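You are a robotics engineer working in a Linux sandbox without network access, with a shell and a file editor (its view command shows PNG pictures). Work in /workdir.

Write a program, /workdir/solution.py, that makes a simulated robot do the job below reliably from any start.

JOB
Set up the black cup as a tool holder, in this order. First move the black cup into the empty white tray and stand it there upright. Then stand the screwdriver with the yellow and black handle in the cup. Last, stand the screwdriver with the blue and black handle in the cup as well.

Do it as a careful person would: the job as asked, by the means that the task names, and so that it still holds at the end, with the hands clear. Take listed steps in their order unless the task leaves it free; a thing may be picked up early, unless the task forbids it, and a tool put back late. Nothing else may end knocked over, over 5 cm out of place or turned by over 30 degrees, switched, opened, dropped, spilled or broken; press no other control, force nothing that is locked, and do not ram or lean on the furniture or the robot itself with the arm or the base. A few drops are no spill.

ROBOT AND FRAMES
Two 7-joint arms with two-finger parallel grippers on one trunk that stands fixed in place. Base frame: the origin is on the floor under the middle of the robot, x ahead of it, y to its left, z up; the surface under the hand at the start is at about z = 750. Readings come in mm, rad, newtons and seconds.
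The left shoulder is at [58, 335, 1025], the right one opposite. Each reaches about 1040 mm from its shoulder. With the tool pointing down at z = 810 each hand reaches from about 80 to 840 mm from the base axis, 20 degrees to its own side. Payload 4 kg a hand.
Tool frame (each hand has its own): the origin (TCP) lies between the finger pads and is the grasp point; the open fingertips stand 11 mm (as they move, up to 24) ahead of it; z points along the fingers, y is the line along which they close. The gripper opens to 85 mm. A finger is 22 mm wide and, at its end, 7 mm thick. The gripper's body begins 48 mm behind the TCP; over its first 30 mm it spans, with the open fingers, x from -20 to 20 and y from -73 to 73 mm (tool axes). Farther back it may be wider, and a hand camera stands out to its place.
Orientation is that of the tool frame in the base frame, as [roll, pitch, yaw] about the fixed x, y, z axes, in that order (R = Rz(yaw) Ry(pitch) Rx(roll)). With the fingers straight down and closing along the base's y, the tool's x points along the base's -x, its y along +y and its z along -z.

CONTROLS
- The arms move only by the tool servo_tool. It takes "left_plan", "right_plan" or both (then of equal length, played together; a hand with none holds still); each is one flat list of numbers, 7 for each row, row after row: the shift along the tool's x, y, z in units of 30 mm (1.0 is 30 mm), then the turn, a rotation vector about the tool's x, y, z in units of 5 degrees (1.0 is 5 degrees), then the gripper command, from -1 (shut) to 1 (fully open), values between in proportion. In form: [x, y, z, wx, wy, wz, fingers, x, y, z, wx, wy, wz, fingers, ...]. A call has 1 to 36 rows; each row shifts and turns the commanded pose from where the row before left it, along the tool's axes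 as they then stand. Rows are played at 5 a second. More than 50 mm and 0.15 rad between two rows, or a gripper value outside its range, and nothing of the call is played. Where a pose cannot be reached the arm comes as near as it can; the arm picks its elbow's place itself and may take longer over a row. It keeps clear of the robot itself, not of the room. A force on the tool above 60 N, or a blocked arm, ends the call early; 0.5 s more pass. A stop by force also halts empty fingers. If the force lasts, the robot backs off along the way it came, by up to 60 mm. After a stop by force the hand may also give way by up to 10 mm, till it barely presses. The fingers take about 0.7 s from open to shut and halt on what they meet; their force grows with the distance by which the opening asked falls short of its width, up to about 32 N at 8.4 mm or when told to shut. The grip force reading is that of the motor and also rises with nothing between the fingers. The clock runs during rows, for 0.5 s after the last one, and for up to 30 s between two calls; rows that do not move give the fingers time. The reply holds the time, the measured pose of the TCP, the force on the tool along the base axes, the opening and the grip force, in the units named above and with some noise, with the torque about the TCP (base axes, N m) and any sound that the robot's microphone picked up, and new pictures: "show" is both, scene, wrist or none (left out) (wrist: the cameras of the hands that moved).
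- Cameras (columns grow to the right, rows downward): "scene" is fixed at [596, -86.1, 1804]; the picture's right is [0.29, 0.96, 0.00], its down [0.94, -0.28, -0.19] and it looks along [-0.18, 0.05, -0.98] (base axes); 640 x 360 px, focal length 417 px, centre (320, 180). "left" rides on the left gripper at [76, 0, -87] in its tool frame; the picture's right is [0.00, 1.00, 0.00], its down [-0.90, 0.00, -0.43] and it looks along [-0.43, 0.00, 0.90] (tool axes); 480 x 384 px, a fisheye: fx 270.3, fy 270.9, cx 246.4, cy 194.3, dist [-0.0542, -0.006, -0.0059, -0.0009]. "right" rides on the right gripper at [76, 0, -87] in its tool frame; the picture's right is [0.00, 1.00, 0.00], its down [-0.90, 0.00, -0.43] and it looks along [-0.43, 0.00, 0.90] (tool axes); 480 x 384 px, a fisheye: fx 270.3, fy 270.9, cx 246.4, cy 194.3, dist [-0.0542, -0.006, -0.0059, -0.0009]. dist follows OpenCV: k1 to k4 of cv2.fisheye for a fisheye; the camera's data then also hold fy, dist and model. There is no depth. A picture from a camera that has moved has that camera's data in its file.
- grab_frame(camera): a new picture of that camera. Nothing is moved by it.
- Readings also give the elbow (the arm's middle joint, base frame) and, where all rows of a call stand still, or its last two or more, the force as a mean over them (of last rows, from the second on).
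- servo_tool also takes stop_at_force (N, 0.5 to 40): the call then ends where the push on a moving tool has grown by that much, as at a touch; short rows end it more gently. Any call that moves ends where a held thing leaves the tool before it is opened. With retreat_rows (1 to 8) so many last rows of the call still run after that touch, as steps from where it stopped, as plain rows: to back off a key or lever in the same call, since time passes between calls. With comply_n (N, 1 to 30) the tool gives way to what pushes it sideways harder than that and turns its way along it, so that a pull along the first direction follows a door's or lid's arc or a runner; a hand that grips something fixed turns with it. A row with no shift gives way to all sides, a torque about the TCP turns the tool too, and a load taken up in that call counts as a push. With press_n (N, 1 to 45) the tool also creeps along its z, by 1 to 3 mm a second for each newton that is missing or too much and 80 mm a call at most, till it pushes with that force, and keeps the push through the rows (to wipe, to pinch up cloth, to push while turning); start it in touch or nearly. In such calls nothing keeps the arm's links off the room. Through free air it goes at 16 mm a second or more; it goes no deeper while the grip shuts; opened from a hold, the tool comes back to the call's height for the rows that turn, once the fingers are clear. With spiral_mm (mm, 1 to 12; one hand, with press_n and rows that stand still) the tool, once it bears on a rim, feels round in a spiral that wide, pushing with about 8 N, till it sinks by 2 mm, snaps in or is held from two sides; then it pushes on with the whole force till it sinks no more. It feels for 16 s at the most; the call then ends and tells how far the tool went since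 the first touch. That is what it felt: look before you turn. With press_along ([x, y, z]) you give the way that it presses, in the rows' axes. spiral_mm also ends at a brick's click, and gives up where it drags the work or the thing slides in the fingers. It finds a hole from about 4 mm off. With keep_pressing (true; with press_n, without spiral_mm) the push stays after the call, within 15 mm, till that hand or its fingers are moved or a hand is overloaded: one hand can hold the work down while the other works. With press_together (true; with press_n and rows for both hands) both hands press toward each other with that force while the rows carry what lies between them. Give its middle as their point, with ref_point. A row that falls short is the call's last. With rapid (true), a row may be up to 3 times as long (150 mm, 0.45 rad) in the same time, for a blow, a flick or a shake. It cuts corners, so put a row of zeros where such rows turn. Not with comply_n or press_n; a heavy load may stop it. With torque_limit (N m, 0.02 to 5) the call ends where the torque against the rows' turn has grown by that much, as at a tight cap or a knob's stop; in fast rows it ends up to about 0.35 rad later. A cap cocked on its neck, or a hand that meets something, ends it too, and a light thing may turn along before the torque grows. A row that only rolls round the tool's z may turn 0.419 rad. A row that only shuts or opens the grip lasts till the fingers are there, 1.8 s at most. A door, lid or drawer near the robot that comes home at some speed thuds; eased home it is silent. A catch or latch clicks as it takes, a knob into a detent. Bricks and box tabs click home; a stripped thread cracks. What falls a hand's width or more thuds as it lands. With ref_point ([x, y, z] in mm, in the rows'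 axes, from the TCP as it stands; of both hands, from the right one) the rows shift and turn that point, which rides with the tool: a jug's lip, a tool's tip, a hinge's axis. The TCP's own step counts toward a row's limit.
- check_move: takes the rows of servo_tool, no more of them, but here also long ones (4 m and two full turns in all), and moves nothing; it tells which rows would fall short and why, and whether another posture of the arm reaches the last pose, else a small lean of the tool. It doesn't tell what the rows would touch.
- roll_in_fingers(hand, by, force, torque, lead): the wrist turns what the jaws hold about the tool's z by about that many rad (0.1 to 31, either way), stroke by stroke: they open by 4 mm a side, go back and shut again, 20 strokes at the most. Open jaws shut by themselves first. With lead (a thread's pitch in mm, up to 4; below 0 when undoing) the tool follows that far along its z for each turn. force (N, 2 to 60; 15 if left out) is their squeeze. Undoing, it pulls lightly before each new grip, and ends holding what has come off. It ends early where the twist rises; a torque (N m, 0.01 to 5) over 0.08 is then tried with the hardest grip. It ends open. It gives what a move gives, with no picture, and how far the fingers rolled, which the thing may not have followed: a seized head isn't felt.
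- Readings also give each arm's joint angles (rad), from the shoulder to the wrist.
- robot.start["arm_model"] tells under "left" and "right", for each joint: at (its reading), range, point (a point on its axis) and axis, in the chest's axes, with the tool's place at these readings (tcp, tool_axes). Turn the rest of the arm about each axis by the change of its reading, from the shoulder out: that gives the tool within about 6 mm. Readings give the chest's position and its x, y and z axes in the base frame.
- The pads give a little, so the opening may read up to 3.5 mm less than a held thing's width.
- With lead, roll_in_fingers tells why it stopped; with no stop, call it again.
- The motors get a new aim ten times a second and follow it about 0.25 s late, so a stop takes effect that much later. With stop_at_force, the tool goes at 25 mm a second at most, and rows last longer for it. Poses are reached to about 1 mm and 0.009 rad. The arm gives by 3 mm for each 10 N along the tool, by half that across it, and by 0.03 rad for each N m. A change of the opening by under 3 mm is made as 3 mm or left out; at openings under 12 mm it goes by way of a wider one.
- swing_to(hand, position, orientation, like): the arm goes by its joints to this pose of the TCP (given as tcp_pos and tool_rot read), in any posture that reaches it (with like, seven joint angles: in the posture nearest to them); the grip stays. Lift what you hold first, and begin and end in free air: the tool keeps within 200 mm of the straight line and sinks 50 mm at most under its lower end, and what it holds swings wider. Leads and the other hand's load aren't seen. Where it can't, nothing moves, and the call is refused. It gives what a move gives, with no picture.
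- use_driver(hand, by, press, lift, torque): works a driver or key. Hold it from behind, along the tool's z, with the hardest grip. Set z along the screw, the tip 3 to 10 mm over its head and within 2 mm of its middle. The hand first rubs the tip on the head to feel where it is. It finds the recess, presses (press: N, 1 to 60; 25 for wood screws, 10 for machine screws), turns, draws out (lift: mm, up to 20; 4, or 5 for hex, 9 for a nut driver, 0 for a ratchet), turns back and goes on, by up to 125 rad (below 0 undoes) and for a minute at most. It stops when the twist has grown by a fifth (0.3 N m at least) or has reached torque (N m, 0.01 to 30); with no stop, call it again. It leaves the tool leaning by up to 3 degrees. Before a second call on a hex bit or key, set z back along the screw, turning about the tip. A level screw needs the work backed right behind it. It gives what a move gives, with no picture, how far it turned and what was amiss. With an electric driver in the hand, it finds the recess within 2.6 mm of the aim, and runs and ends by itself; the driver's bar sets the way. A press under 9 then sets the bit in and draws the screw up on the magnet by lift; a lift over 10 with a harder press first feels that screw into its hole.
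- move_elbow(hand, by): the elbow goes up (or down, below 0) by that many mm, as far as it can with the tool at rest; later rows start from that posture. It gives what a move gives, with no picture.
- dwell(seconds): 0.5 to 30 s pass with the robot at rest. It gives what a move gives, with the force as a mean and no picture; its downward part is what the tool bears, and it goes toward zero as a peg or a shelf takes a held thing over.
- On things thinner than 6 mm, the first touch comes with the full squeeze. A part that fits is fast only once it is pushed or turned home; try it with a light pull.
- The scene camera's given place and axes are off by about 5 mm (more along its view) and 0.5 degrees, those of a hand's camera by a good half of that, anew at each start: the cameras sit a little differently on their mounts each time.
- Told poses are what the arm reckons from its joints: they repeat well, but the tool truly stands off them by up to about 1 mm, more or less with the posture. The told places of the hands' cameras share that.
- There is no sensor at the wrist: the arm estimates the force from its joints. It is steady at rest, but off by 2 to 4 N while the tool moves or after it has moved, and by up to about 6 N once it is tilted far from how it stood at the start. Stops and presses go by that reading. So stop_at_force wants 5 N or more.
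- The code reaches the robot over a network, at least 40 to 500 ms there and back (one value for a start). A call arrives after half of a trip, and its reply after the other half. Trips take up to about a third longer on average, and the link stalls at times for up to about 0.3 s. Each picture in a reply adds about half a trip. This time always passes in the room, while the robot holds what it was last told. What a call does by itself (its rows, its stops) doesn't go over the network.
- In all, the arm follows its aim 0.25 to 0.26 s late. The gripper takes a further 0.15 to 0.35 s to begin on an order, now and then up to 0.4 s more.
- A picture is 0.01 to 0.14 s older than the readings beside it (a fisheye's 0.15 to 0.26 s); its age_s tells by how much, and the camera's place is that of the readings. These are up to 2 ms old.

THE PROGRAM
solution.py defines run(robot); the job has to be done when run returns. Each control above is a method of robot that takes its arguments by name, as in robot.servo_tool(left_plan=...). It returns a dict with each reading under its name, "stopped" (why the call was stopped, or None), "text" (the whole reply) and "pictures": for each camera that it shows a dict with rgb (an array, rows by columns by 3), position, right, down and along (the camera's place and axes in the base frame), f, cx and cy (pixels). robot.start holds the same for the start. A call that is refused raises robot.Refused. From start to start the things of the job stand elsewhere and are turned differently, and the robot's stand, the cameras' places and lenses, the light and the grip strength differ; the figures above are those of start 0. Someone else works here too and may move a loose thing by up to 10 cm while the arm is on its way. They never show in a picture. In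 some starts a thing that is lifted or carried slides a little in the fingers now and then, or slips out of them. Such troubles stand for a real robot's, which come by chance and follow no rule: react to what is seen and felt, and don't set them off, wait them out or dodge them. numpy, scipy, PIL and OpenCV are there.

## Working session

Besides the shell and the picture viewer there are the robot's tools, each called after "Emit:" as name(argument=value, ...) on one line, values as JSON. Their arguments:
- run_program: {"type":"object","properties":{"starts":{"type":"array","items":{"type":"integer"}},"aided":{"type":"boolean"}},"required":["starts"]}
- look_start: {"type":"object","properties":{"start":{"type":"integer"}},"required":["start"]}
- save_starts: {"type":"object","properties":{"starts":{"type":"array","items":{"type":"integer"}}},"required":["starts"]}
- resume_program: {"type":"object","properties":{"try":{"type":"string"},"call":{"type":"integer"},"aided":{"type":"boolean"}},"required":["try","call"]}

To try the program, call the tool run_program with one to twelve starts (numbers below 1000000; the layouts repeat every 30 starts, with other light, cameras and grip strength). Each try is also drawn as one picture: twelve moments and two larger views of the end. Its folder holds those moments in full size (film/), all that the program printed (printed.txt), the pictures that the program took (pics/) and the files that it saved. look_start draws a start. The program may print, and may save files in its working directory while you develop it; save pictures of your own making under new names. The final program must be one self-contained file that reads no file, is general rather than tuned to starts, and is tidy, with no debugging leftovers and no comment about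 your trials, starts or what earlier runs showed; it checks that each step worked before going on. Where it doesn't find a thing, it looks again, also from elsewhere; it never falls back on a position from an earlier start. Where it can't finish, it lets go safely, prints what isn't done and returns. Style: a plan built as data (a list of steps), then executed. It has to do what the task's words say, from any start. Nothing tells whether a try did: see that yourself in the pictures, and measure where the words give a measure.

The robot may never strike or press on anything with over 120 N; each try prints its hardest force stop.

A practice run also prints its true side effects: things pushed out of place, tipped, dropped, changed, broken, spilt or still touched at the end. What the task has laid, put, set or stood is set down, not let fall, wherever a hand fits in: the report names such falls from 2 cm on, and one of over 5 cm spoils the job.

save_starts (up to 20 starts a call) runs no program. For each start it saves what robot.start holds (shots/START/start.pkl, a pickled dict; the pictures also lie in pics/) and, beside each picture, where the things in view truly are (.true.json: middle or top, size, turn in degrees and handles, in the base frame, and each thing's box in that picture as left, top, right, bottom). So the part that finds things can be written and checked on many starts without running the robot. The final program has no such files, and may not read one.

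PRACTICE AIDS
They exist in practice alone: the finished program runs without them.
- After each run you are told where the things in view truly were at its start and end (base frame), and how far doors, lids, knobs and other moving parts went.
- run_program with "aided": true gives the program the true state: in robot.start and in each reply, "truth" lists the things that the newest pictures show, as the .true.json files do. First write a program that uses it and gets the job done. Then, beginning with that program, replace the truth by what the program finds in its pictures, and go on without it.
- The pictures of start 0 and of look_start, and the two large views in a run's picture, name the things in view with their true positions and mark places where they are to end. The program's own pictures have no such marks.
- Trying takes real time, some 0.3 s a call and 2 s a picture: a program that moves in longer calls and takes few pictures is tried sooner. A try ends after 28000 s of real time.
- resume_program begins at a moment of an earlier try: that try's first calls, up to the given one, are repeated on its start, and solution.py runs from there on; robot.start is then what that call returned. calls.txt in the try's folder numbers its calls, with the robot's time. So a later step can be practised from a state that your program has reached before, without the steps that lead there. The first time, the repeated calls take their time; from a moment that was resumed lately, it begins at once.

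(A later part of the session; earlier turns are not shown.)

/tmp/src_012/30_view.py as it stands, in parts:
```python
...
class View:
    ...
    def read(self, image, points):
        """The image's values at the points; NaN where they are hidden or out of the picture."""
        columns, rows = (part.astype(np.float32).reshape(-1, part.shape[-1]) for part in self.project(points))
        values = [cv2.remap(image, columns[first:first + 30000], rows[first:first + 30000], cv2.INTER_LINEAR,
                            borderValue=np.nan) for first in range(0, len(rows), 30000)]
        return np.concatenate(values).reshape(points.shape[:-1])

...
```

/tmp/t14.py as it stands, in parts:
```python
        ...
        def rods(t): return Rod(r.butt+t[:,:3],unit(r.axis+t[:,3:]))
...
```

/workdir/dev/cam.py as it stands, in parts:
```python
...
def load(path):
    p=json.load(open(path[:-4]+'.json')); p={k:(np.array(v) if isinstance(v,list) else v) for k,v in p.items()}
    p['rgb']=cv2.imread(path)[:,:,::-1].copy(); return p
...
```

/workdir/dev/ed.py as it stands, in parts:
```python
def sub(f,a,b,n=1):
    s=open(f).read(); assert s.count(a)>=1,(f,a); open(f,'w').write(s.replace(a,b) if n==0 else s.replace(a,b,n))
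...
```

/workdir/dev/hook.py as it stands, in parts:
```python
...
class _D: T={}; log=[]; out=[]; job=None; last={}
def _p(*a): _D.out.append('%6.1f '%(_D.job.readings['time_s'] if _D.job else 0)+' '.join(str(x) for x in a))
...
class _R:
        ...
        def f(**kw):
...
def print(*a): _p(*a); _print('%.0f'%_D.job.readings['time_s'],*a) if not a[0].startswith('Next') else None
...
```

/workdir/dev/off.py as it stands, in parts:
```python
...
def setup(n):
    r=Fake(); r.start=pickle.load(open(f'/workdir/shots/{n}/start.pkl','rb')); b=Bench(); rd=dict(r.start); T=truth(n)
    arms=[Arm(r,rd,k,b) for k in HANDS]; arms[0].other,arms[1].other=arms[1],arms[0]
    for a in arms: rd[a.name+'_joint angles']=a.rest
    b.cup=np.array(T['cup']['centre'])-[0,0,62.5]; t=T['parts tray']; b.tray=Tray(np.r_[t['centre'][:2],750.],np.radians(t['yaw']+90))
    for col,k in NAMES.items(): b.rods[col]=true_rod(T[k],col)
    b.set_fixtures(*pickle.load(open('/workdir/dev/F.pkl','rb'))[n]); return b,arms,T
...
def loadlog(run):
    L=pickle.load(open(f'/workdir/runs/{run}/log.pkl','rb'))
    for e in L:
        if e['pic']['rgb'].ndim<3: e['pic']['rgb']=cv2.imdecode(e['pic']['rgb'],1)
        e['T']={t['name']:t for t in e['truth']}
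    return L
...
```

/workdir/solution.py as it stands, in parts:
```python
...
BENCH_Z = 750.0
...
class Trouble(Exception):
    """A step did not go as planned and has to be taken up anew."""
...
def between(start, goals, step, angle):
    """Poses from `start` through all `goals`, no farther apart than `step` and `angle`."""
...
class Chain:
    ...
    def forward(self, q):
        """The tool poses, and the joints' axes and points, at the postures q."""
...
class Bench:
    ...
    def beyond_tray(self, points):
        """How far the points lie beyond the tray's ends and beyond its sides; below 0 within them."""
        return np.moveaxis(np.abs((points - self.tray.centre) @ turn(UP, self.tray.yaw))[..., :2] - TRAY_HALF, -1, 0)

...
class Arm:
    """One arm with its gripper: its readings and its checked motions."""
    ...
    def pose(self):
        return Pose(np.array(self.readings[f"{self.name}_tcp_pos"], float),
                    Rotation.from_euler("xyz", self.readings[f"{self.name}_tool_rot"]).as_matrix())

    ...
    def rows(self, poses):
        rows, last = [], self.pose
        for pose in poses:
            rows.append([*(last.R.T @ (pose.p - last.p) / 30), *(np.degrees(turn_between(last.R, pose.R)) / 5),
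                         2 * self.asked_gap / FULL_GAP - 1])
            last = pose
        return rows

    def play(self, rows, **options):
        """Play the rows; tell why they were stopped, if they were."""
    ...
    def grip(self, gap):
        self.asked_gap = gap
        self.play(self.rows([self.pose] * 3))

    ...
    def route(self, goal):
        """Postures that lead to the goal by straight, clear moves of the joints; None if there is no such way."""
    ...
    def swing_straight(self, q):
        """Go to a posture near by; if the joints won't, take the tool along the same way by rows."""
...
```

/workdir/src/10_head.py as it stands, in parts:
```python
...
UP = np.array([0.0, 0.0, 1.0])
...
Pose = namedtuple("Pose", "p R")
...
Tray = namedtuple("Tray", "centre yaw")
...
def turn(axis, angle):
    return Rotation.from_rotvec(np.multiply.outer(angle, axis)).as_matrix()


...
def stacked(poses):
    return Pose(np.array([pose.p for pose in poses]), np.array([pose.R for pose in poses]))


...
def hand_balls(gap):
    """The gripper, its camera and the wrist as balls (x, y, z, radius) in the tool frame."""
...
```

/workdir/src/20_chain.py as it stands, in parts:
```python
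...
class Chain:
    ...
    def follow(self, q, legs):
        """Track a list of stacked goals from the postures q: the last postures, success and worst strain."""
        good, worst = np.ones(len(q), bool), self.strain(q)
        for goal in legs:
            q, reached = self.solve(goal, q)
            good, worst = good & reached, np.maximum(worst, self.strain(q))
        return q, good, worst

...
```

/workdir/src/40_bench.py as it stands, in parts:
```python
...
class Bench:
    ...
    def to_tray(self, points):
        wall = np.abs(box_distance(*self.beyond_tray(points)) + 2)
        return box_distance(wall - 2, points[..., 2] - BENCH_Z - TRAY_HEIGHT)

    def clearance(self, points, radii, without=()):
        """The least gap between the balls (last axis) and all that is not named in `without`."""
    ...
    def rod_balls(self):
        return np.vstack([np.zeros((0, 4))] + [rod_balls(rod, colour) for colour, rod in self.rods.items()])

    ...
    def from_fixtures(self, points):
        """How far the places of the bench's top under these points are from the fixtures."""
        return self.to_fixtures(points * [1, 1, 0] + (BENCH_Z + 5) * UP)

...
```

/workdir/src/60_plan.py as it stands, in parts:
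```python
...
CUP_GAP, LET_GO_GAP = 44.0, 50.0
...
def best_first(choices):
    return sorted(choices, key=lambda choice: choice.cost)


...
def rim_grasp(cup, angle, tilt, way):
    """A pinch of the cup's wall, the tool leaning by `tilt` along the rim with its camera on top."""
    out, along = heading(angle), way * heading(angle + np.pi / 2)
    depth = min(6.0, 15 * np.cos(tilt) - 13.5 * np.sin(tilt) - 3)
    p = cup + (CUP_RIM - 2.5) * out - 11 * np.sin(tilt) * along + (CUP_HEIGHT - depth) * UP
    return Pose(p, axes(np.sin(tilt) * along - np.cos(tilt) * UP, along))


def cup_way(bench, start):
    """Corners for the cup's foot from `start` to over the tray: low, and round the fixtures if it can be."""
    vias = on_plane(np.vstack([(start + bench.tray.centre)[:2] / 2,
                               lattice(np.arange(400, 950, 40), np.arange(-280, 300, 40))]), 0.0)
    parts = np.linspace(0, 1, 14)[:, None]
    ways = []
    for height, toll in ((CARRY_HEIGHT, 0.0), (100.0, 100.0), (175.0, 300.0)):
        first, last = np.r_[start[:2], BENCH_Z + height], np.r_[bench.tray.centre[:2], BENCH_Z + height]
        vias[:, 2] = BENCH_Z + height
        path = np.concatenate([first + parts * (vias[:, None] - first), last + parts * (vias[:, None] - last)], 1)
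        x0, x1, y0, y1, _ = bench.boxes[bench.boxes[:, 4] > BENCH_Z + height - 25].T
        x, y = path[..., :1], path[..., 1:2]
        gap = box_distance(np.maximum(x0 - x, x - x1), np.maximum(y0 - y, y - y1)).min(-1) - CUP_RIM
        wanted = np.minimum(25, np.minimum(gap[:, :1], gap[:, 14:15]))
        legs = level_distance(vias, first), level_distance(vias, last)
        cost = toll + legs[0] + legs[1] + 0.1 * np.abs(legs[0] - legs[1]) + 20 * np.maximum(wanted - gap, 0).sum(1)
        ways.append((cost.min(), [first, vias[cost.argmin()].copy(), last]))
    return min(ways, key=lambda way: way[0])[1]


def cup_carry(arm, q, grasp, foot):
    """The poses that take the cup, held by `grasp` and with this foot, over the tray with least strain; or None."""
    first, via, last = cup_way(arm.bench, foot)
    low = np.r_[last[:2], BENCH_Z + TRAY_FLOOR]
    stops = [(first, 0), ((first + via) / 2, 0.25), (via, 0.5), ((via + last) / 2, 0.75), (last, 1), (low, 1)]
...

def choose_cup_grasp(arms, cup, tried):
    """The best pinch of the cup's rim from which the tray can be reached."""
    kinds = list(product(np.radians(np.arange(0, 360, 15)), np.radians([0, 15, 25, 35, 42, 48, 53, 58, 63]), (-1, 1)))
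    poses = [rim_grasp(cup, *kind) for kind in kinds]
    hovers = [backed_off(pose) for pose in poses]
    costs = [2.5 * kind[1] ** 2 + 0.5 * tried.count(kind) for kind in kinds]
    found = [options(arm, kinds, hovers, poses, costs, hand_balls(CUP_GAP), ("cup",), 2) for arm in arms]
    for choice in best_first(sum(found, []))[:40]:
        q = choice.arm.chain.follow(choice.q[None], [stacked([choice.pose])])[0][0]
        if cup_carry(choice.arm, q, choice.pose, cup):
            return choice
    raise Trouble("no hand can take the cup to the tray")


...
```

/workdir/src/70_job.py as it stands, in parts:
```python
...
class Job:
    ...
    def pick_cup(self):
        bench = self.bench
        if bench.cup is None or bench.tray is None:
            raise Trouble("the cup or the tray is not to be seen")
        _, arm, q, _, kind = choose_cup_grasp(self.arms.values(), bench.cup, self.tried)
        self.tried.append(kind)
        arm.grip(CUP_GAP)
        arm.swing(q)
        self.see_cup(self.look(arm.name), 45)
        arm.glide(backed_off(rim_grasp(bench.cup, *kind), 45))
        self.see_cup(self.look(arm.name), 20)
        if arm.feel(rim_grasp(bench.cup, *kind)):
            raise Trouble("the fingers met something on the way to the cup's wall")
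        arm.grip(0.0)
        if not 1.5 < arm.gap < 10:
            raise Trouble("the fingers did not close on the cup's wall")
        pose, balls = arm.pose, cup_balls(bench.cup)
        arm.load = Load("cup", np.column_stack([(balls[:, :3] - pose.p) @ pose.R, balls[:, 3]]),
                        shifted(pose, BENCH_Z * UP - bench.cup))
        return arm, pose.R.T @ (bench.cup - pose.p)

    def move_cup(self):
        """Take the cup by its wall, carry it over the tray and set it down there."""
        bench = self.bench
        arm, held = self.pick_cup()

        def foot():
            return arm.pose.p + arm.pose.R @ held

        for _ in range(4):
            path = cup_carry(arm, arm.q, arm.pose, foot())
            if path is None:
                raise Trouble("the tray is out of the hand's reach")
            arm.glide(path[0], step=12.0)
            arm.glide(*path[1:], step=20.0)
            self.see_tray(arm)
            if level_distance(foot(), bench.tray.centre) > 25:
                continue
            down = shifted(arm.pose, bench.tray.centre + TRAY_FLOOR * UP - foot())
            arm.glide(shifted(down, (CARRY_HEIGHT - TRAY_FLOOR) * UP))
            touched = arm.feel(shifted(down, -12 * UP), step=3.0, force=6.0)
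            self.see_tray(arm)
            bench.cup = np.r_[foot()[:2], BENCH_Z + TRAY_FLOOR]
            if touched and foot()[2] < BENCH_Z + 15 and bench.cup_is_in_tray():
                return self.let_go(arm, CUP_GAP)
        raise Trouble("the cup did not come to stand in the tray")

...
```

View /workdir/runs/016_start54/film.png

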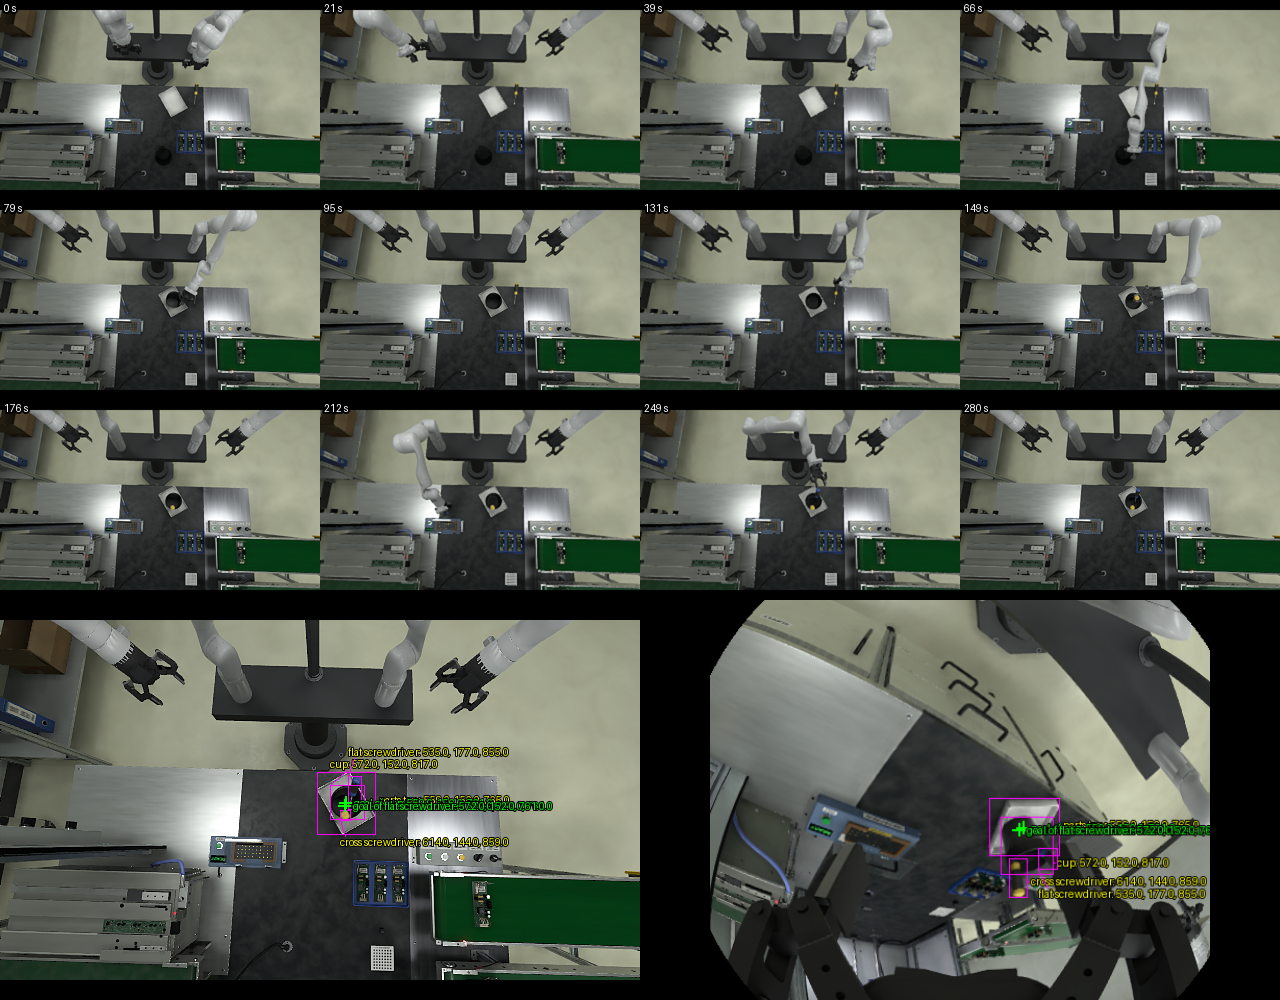

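```bash
cd /workdir && grep -h -B0 -A4 "held thing left" runs/0{09,10,11,12,13,14,15,16}_*/log.txt | grep -E "#|TRUTH" | cut -c1-110 | sed 's/ \+/ /g' | head -120; echo; grep -l "held thing left" runs/*/log.txt | wc -l; ls -d runs/*/ | wc -l; grep -h "Trouble" runs/01[3-6]_*/log.txt | sed 's/^ *[0-9.]* //' | cut -c1-70 | sed 's/row [0-9]*//' | sort | uniq -c | sort -rn
```

```text
 348.4 #153 servo_tool right [ 662.2 -153.1 860.9] gap 0.0 F [-1.3, -1.7, 0.5] stopped in row 7 (right hand
 350.1 TRUTH flat screwdriver [617.0, -164.0, 760.0] yaw -133.0 tilt 137
 305.6 #118 swing_to right [ 556.1 -357.5 921.8] gap 0.0 F [0.9, 0.8, 1.7] stopped (right hand): the held t
 310.0 TRUTH flat screwdriver [518.0, -303.0, 757.0] yaw 62.0 tilt 173
 241.7 #90 servo_tool right [ 567. -545.3 877.4] gap 0.0 F [1.6, 0.3, -2.3] stopped in row 8 (right hand):
 243.8 TRUTH flat screwdriver [569.0, -470.0, 763.0] yaw 58.0 tilt 79
 319.0 #116 swing_to right [ 544.7 -404.7 878.1] gap 0.0 F [4.3, 2.0, -1.8] stopped (right hand): the held 
 321.4 TRUTH flat screwdriver [622.0, -378.0, 757.0] yaw 95.0 tilt 173
 103.0 #40 servo_tool right [849.2 -55.3 935.7] gap 0.0 F [5.5, -0.9, 0.3] stopped in row 4 (right hand): th
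 104.3 TRUTH cup [884.0, 35.0, 813.0] yaw -47.0 tilt 0
 281.1 #135 swing_to right [ 542.2 -302.8 921.9] gap 0.0 F [1.2, 0.5, 0.2] stopped (right hand): the held t
 284.3 TRUTH flat screwdriver [594.0, -269.0, 765.0] yaw 82.0 tilt 0
 340.0 #158 servo_tool right [ 581.8 -346.9 845.4] gap 0.0 F [-0.6, -3.6, -2.0] stopped in row 6 (right han
 341.5 TRUTH flat screwdriver [587.0, -272.0, 765.0] yaw 82.0 tilt 0
 204.1 #91 servo_tool left [ 339.3 -329.8 880. ] gap 0.0 F [2.6, -2.7, -0.9] stopped in row 8 (left hand): 
 206.1 TRUTH flat screwdriver [417.0, -319.0, 757.0] yaw -51.0 tilt 173
 124.9 #53 servo_tool left [612.6 221.5 831.7] gap 0.0 F [-1.0, 0.8, -0.4] stopped in row 4 (left hand): the
 249.8 #115 swing_to right [ 475.5 -231.9 947.1] gap 0.0 F [1.1, -0.4, 1.2] stopped (right hand): the held 
 252.9 TRUTH flat screwdriver [530.0, -167.0, 763.0] yaw 21.0 tilt 79
 358.0 #137 swing_to left [530. 262.2 967.8] gap 0.0 F [-0.7, 1.7, -1.0] stopped (left hand): the held thin
 362.1 TRUTH flat screwdriver [575.0, 326.0, 757.0] yaw -124.0 tilt 173
 198.3 #70 servo_tool right [451.2 237.7 869.1] gap 22.1 F [-2.4, 0.7, -1.8] stopped in row 7 (right hand): 
 246.4 #89 swing_to right [ 662.8 -485.4 934.8] gap 0.0 F [-2.9, -1.1, -0.8] stopped (right hand): the held
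 249.9 TRUTH flat screwdriver [602.0, -483.0, 765.0] yaw 162.0 tilt 22
 152.1 #53 servo_tool left [564. 467.7 842.1] gap 0.0 F [0.6, -1.5, -1.0] stopped in row 5 (left hand): the
 220.7 #76 servo_tool left [563.3 464.7 876.3] gap 0.0 F [0.3, -1.0, -0.3] stopped in row 8 (left hand): the
 223.0 TRUTH cross screwdriver [531.0, 407.0, 765.0] yaw -111.0 tilt 0
 163.5 #53 servo_tool left [621.3 304.8 832.3] gap 0.0 F [-0.5, 0.1, -2.1] stopped in row 4 (left hand): the
 84.4 #21 servo_tool left [949.9 -20.9 922.2] gap 0.0 F [-0.4, -0.3, -1.1] stopped in row 5 (left hand): th
 94.2 TRUTH cup [1002.0, 40.0, 813.0] yaw 53.0 tilt 0
 96.3 #24 servo_tool left [ 711.1 250.8 1187.8] gap 44.0 F [0.8, 0.3, -0.8] ['left hand out of reach, app
 331.4 #103 servo_tool right [ 535.5 -377.2 851.3] gap 0.0 F [-0.7, -0.8, 1.3] stopped in row 6 (right hand
 333.2 TRUTH flat screwdriver [532.0, -302.0, 765.0] yaw 97.0 tilt 22
 256.2 #91 swing_to right [ 459.5 -530.5 913.2] gap 0.0 F [-2.6, 1.9, -1.2] stopped (right hand): the held 
 260.2 TRUTH flat screwdriver [512.0, -483.0, 765.0] yaw 41.0 tilt 22
 167.9 #54 servo_tool left [662. 228. 839.2] gap 0.0 F [0.3, -0.7, -0.2] stopped in row 5 (left hand): the
 265.4 #89 swing_to right [ 542.9 -350.4 893.3] gap 0.0 F [0.9, 3.2, 0.2] stopped (right hand): the held th
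 271.1 TRUTH flat screwdriver [598.0, -324.0, 765.0] yaw 46.0 tilt 22
 227.8 #69 servo_tool left [538.8 424.8 833.6] gap 0.0 F [1.1, 0.3, -2.1] stopped in row 5 (left hand): the 
 230.9 TRUTH cross screwdriver [535.0, 355.0, 765.0] yaw -90.0 tilt 22
 311.5 #93 servo_tool left [532.7 423.2 874.9] gap 0.0 F [-0.4, 0.8, -1.0] stopped in row 8 (left hand): the
 292.6 #93 servo_tool left [623.3 306.9 866. ] gap 0.0 F [-1.4, -1.9, 0.3] stopped in row 7 (left hand): the
 296.7 TRUTH cross screwdriver [561.0, 271.0, 765.0] yaw -134.0 tilt 0
 406.2 #167 servo_tool right [ 438.9 -432.9 841.2] gap 0.0 F [-0.1, 0.9, -0.9] stopped in row 5 (right hand
 408.7 TRUTH flat screwdriver [499.0, -408.0, 758.0] yaw 21.0 tilt 157
 463.4 #190 servo_tool right [ 431.5 -437.4 835.3] gap 0.0 F [-1.4, 3.4, -0.1] stopped in row 5 (right hand
 465.9 TRUTH flat screwdriver [501.0, -417.0, 758.0] yaw 21.0 tilt 157
 525.5 #214 servo_tool right [ 439.5 -442.9 888.1] gap 9.9 F [-0.4, 1.2, -2.3] stopped in row 8 (right hand
 528.9 TRUTH flat screwdriver [465.0, -388.0, 765.0] yaw -3.0 tilt 0
 156.6 #52 servo_tool left [481.8 437. 834.4] gap 0.0 F [-0.1, 0.2, 0.4] stopped in row 5 (left hand): the 
 175.7 #77 servo_tool right [543.7 302.6 888.7] gap 22.4 F [0.9, 2.1, -0.2] stopped in row 8 (right hand): t
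 179.1 TRUTH cross screwdriver [585.0, 355.0, 765.0] yaw 50.0 tilt 0
 144.0 #55 servo_tool left [597. 435.4 837.5] gap 0.0 F [-2.1, -0.1, -2.3] stopped in row 5 (left hand): th
 213.0 #78 servo_tool left [596.8 435.8 879. ] gap 10.5 F [-1.2, -0.3, -0.6] stopped in row 8 (left hand): t
 216.3 TRUTH cross screwdriver [565.0, 361.0, 758.0] yaw -75.0 tilt 173

22
55
     10 Trouble: the left hand did not arrive (stopped in  (left hand): t
     10 Trouble: the left hand did not arrive (out of reach).
     10 Trouble: the blue screwdriver has moved.
      6 Trouble: the right hand did not arrive (stopped in  (right hand):
      5 Trouble: the yellow screwdriver has moved.
      5 Trouble: the cup is not where it was.
      3 Trouble: the right arm was stopped (stopped (right hand): the held thi
      2 Trouble: the tray is out of the hand's reach.
      1 Trouble: the yellow screwdriver did not reach the cup's floor.
      1 Trouble: the right hand lost what it held.
      1 Trouble: the left hand lost what it held.
      1 Trouble: the left arm has no clear way.
      1 Trouble: the fingers did not close on the yellow screwdriver.
      1 Trouble: the blue screwdriver is not where it was.grep: runs/009_*/log.txt: No such file or directory
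grep: runs/010_*/log.txt: No such file or directory
```

```bash
cd /workdir && grep -l "tray is out of" runs/*/log.txt; cat > /tmp/c1.py <<'E'
exec(open('/workdir/dev/off.py').read())
L=loadlog('015_start47'); b,arms,T=setup(17)
e=L[5]; arm=arms[1]; arm.readings.update(e['rd'])
print(e['tester'], b.tester)
b.boxes[:,:2]+=0
d=e['tester']-b.tester; b.boxes[:9,:2]+=d[0]; b.boxes[:9,2:4]+=d[1]; b.tester=e['tester']
b.cup=np.array([919,-166.6,750.]); b.tray=Tray(np.array([558.9,-65,750.]),b.tray.yaw)
g=rim_grasp(b.cup,np.radians(270),np.radians(42),-1); g2=rim_grasp(b.cup,np.radians(270),np.radians(42),1)
print(g.p,g2.p)
for g in (g,g2):
    q,ok,_=arm.chain.follow(arm.q[None],[stacked([g])]); print(ok,q, arm.clearance(q,hand_balls(CUP_GAP),('cup',)),arm.clearance(q,hand_balls(5.),('cup',)))
    if ok[0]:
        print(cup_way(b,b.cup)); r=cup_carry(arm,q[0],g,b.cup); print(r is not None)
        first,via,last=cup_way(b,b.cup); low=np.r_[last[:2],754]
        stops = [(first, 0), ((first + via) / 2, 0.25), (via, 0.5), ((via + last) / 2, 0.75), (last, 1), (low, 1)]
        yaws = np.radians(np.arange(-120, 121, 30)); foot=b.cup; grasp=g
        paths = [[Pose(to + turn(UP, part * yaw) @ (grasp.p - foot), turn(UP, part * yaw) @ grasp.R) for to, part in stops] for yaw in yaws]
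        qq=np.tile(q[0],(len(yaws),1))
        for leg in zip(*paths):
            qq,reached,strain=arm.chain.follow(qq,[stacked(leg)]); print(reached*1,arm.clearance(qq,hand_balls(CUP_GAP),('cup',)))
E
OMP_NUM_THREADS=1 python3 /tmp/c1.py
```

```text
runs/014_start40/log.txt
runs/015_start47/log.txt
[ 770. -248.] [ 778. -256.]
[ 926.4 -228.6  875.9] [ 911.6 -228.6  875.9]
[False] [[ 0.3  1.6 -0.9  0.1  0.8  1.9  2.8]] [-79.8] [-79.2]
[ True] [[ 0.2  1.   0.1  0.9  0.1  0.4 -0.3]] [29.2] [29.2]
[array([ 919. , -166.6,  810. ]), array([920.,  80., 810.]), array([558.9, -65. , 810. ])]
False
[1 1 1 1 1 1 1 1 1] [59.4 59.4 59.4 59.4 59.4 59.4 59.4 59.4 59.4]
[0 1 1 1 1 1 1 1 1] [32.9 69.1 77.6 85.9 89.2 89.2 89.7 91.6 95. ]
[0 0 0 0 0 0 0 0 0] [-24.8 -24.3  -3.7  30.5  68.8  87.3  69.5  46.3   8.3]
[0 0 1 1 1 1 1 1 0] [17.2 46.7 71.9 52.3 48.6 51.4 62.7 75.8 45.7]
[0 1 1 1 1 1 1 1 1] [104.4  91.6  27.6  13.2  68.6 110.7  84.3  82.8  92.7]
[0 1 1 1 1 1 1 1 1] [42.3 82.6 33.1  4.4 55.2 82.9 64.9 45.5 53.4]
```

```bash
cd /workdir && cat dev/ed.py; python3 - <<'E'
import sys; sys.path.insert(0,'dev')
from ed import *
sub('60_plan.py','''def cup_way(bench, start):
    """Corners for the cup's foot from `start` to over the tray: low, and round the fixtures if it can be."""''','''def cup_ways(bench, start):
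    """Corners of ways for the cup's foot from `start` to over the tray; those that are low and short first."""''')
sub('60_plan.py','''    return min(ways, key=lambda way: way[0])[1]


def cup_carry(arm, q, grasp, foot):
    """The poses that take the cup, held by `grasp` and with this foot, over the tray with least strain; or None."""
    first, via, last = cup_way(arm.bench, foot)
''','''    return [corners for _, corners in sorted(ways, key=lambda way: way[0])]


def cup_carry(arm, q, grasp, foot, way):
    """The poses that take the cup, held by `grasp` and with this foot, along the way with least strain; or None."""
    first, via, last = way
''')
sub('60_plan.py','''    for choice in best_first(sum(found, []))[:40]:
        q = choice.arm.chain.follow(choice.q[None], [stacked([choice.pose])])[0][0]
        if cup_carry(choice.arm, q, choice.pose, cup):
            return choice
''','''    for way, choice in product(cup_ways(bench, bench.cup), best_first(sum(found, []))[:40]):
        q = choice.arm.chain.follow(choice.q[None], [stacked([choice.pose])])[0][0]
        if cup_carry(choice.arm, q, choice.pose, bench.cup, way):
            return choice
''')
sub('60_plan.py','def choose_cup_grasp(arms, cup, tried):','def choose_cup_grasp(arms, bench, tried):')
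sub('60_plan.py','poses = [rim_grasp(cup, *kind) for kind in kinds]','poses = [rim_grasp(bench.cup, *kind) for kind in kinds]')
sub('70_job.py','choose_cup_grasp(self.arms.values(), bench.cup, self.tried)','choose_cup_grasp(self.arms.values(), bench, self.tried)')
sub('70_job.py','''            path = cup_carry(arm, arm.q, arm.pose, foot())
''','''            path = next(filter(None, (cup_carry(arm, arm.q, arm.pose, foot(), way) for way in cup_ways(bench, foot()))), None)
''')
E
cat > dev/sab.py <<'E'

# ---- deliberate drops, to practise the recovery
_SAB=dict(cup=0,yellow=2,blue=2)
def _rng():
    if not hasattr(_D.job,'rng'): _D.job.rng=np.random.default_rng(int(abs(_D.job.robot.start['left_tcp_pos'][0]*1000+_D.job.robot.start['pictures']['scene']['position'][0]*77))); _D.job.drops={}
    return _D.job.rng
def _drop(arm):
    n=arm.load.name; _D.job.drops[n]=_D.job.drops.get(n,0)+1; _p('   SABOTAGE',n,arm.pose.p); arm.load=None; arm.grip(60.0); arm.play(arm.rows([arm.pose]*6)); raise Trouble('sabotage')
def _swing(self,goal,f=Arm.swing):
    rng=_rng()
    if self.load and traceback.extract_stack()[-2].name=='stand_screwdriver' and _D.job.drops.get(self.load.name,0)<_SAB[self.load.name]:
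        way=np.vstack([self.q,self.route(goal)]); Q=np.vstack([np.linspace(a,b,40) for a,b in zip(way,way[1:])])
        P=self.chain.forward(Q)[0].p; s=np.r_[0,np.cumsum(np.linalg.norm(np.diff(P,axis=0),axis=1))]
        k=min(np.searchsorted(s,rng.uniform(20,170)),len(Q)-1)
        for j in list(range(39,k,40))+[k]: self.swing_straight(Q[j])
        _drop(self)
    return f(self,goal)
Arm.swing=_swing
def _glide(self,*goals,f=Arm.glide,**k):
    rng=_rng()
    if self.load and self.load.name=='cup' and len(goals)>2 and _D.job.drops.get('cup',0)<_SAB['cup']:
        P=between(self.pose,goals,10,.1); held=self.pose.R.T@(np.r_[_D.job.bench.cup[:2],BENCH_Z+60]-self.pose.p); d=rng.uniform(-45,30)
        P=[p for p in P if _D.job.bench.beyond_tray(p.p+p.R@held).max()>d]
        f(self,*P,step=20.); _drop(self)
    return f(self,*goals,**k)
Arm.glide=_glide
E
cat > dev/build.sh <<'E'
#!/bin/sh
cd /workdir
case "$1" in final) cat src/[0-9]*.py;; sab) cat src/[0-9]*.py dev/hook.py dev/sab.py;; *) cat src/[0-9]*.py dev/hook.py;; esac > solution.py
python3 -c "import solution" && wc -l solution.py
E
dev/build.sh sab; grep -n "choose_cup_grasp\|cup_carry" /tmp/*.py | cut -c1-140
```

```text
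def sub(f,a,b,n=1):
    s=open(f).read(); assert s.count(a)>=1,(f,a); open(f,'w').write(s.replace(a,b) if n==0 else s.replace(a,b,n))
def cut(f,a,b,new):
    s=open(f).read(); i=s.index(a); j=s.index(b,i) if b else len(s); open(f,'w').write(s[:i]+new+s[j:])
1444 solution.py
/tmp/a7.py:9:        c=choose_cup_grasp(arms,b.cup,[]); q=c.arm.chain.follow(c.q[None],[stacked([c.pose])])[0][0]; print(cup,c.arm.name,np.d
/tmp/c1.py:13:        print(cup_way(b,b.cup)); r=cup_carry(arm,q[0],g,b.cup); print(r is not None)Traceback (most recent call last):
  File "<stdin>", line 3, in <module>
  File "/workdir/dev/ed.py", line 2, in sub
    s=open(f).read(); assert s.count(a)>=1,(f,a); open(f,'w').write(s.replace(a,b) if n==0 else s.replace(a,b,n))
      ~~~~^^^
FileNotFoundError: [Errno 2] No such file or directory: '60_plan.py'
```

```bash
cd /workdir/src && python3 - <<'E'
import sys; sys.path.insert(0,'../dev')
from ed import *
sub('60_plan.py','''def cup_way(bench, start):
    """Corners for the cup's foot from `start` to over the tray: low, and round the fixtures if it can be."""''','''def cup_ways(bench, start):
    """Corners of ways for the cup's foot from `start` to over the tray; those that are low and short first."""''')
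sub('60_plan.py','''    return min(ways, key=lambda way: way[0])[1]


def cup_carry(arm, q, grasp, foot):
    """The poses that take the cup, held by `grasp` and with this foot, over the tray with least strain; or None."""
    first, via, last = cup_way(arm.bench, foot)
''','''    return [corners for _, corners in sorted(ways, key=lambda way: way[0])]


def cup_carry(arm, q, grasp, foot, way):
    """The poses that take the cup, held by `grasp` and with this foot, along the way with least strain; or None."""
    first, via, last = way
''')
sub('60_plan.py','''    for choice in best_first(sum(found, []))[:40]:
        q = choice.arm.chain.follow(choice.q[None], [stacked([choice.pose])])[0][0]
        if cup_carry(choice.arm, q, choice.pose, cup):
            return choice
''','''    for way, choice in product(cup_ways(bench, bench.cup), best_first(sum(found, []))[:40]):
        q = choice.arm.chain.follow(choice.q[None], [stacked([choice.pose])])[0][0]
        if cup_carry(choice.arm, q, choice.pose, bench.cup, way):
            return choice
''')
sub('60_plan.py','def choose_cup_grasp(arms, cup, tried):','def choose_cup_grasp(arms, bench, tried):')
sub('60_plan.py','poses = [rim_grasp(cup, *kind) for kind in kinds]','poses = [rim_grasp(bench.cup, *kind) for kind in kinds]')
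sub('70_job.py','choose_cup_grasp(self.arms.values(), bench.cup, self.tried)','choose_cup_grasp(self.arms.values(), bench, self.tried)')
sub('70_job.py','''            path = cup_carry(arm, arm.q, arm.pose, foot())
''','''            paths = (cup_carry(arm, arm.q, arm.pose, foot(), way) for way in cup_ways(bench, foot()))
            path = next(filter(None, paths), None)
''')
E
cd .. && dev/build.sh sab && python3 - <<'E'
exec(open('/workdir/dev/off.py').read())
for n in range(30):
    b,arms,T=setup(n)
    print(n,[int(b.to_tray(rod_balls(r,c)[:,:3]).min()) for c,r in b.rods.items()],[int(b.from_fixtures(rod_balls(r,c)[:,:3]).min()) for c,r in b.rods.items()], int(b.beyond_tray(b.cup).max()),end=' | ')
E
```

```text
1445 solution.py
0 [185, 110] [120, 21] 118 | 1 [35, 139] [57, 134] 455 | 2 [159, 54] [62, 97] 248 | 3 [168, 211] [82, 47] 299 | 4 [272, 80] [193, 98] 277 | 5 [216, 87] [74, 96] 163 | 6 [272, 199] [109, 41] 293 | 7 [121, 179] [68, 119] 245 | 8 [42, 134] [105, 24] 297 | 9 [180, 233] [186, 174] 278 | 10 [131, 42] [232, 15] 281 | 11 [137, 46] [55, 122] 192 | 12 [241, 116] [147, 33] 196 | 13 [200, 187] [81, 103] 344 | 14 [100, 140] [75, 109] 237 | 15 [72, 58] [128, 136] 437 | 16 [193, 244] [40, 30] 275 | 17 [231, 215] [103, 137] 259 | 18 [168, 273] [99, 113] 118 | 19 [195, 113] [117, 123] 326 | 20 [294, 351] [28, 83] 235 | 21 [94, 150] [177, 23] 179 | 22 [222, 254] [161, 9] 345 | 23 [174, 290] [47, 150] 195 | 24 [62, 300] [143, 44] 217 | 25 [252, 240] [29, 48] 174 | 26 [143, 93] [93, 126] 266 | 27 [83, 158] [127, 111] 188 | 28 [118, 143] [137, 230] 190 | 29 [268, 103] [25, 11] 320 | 
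```

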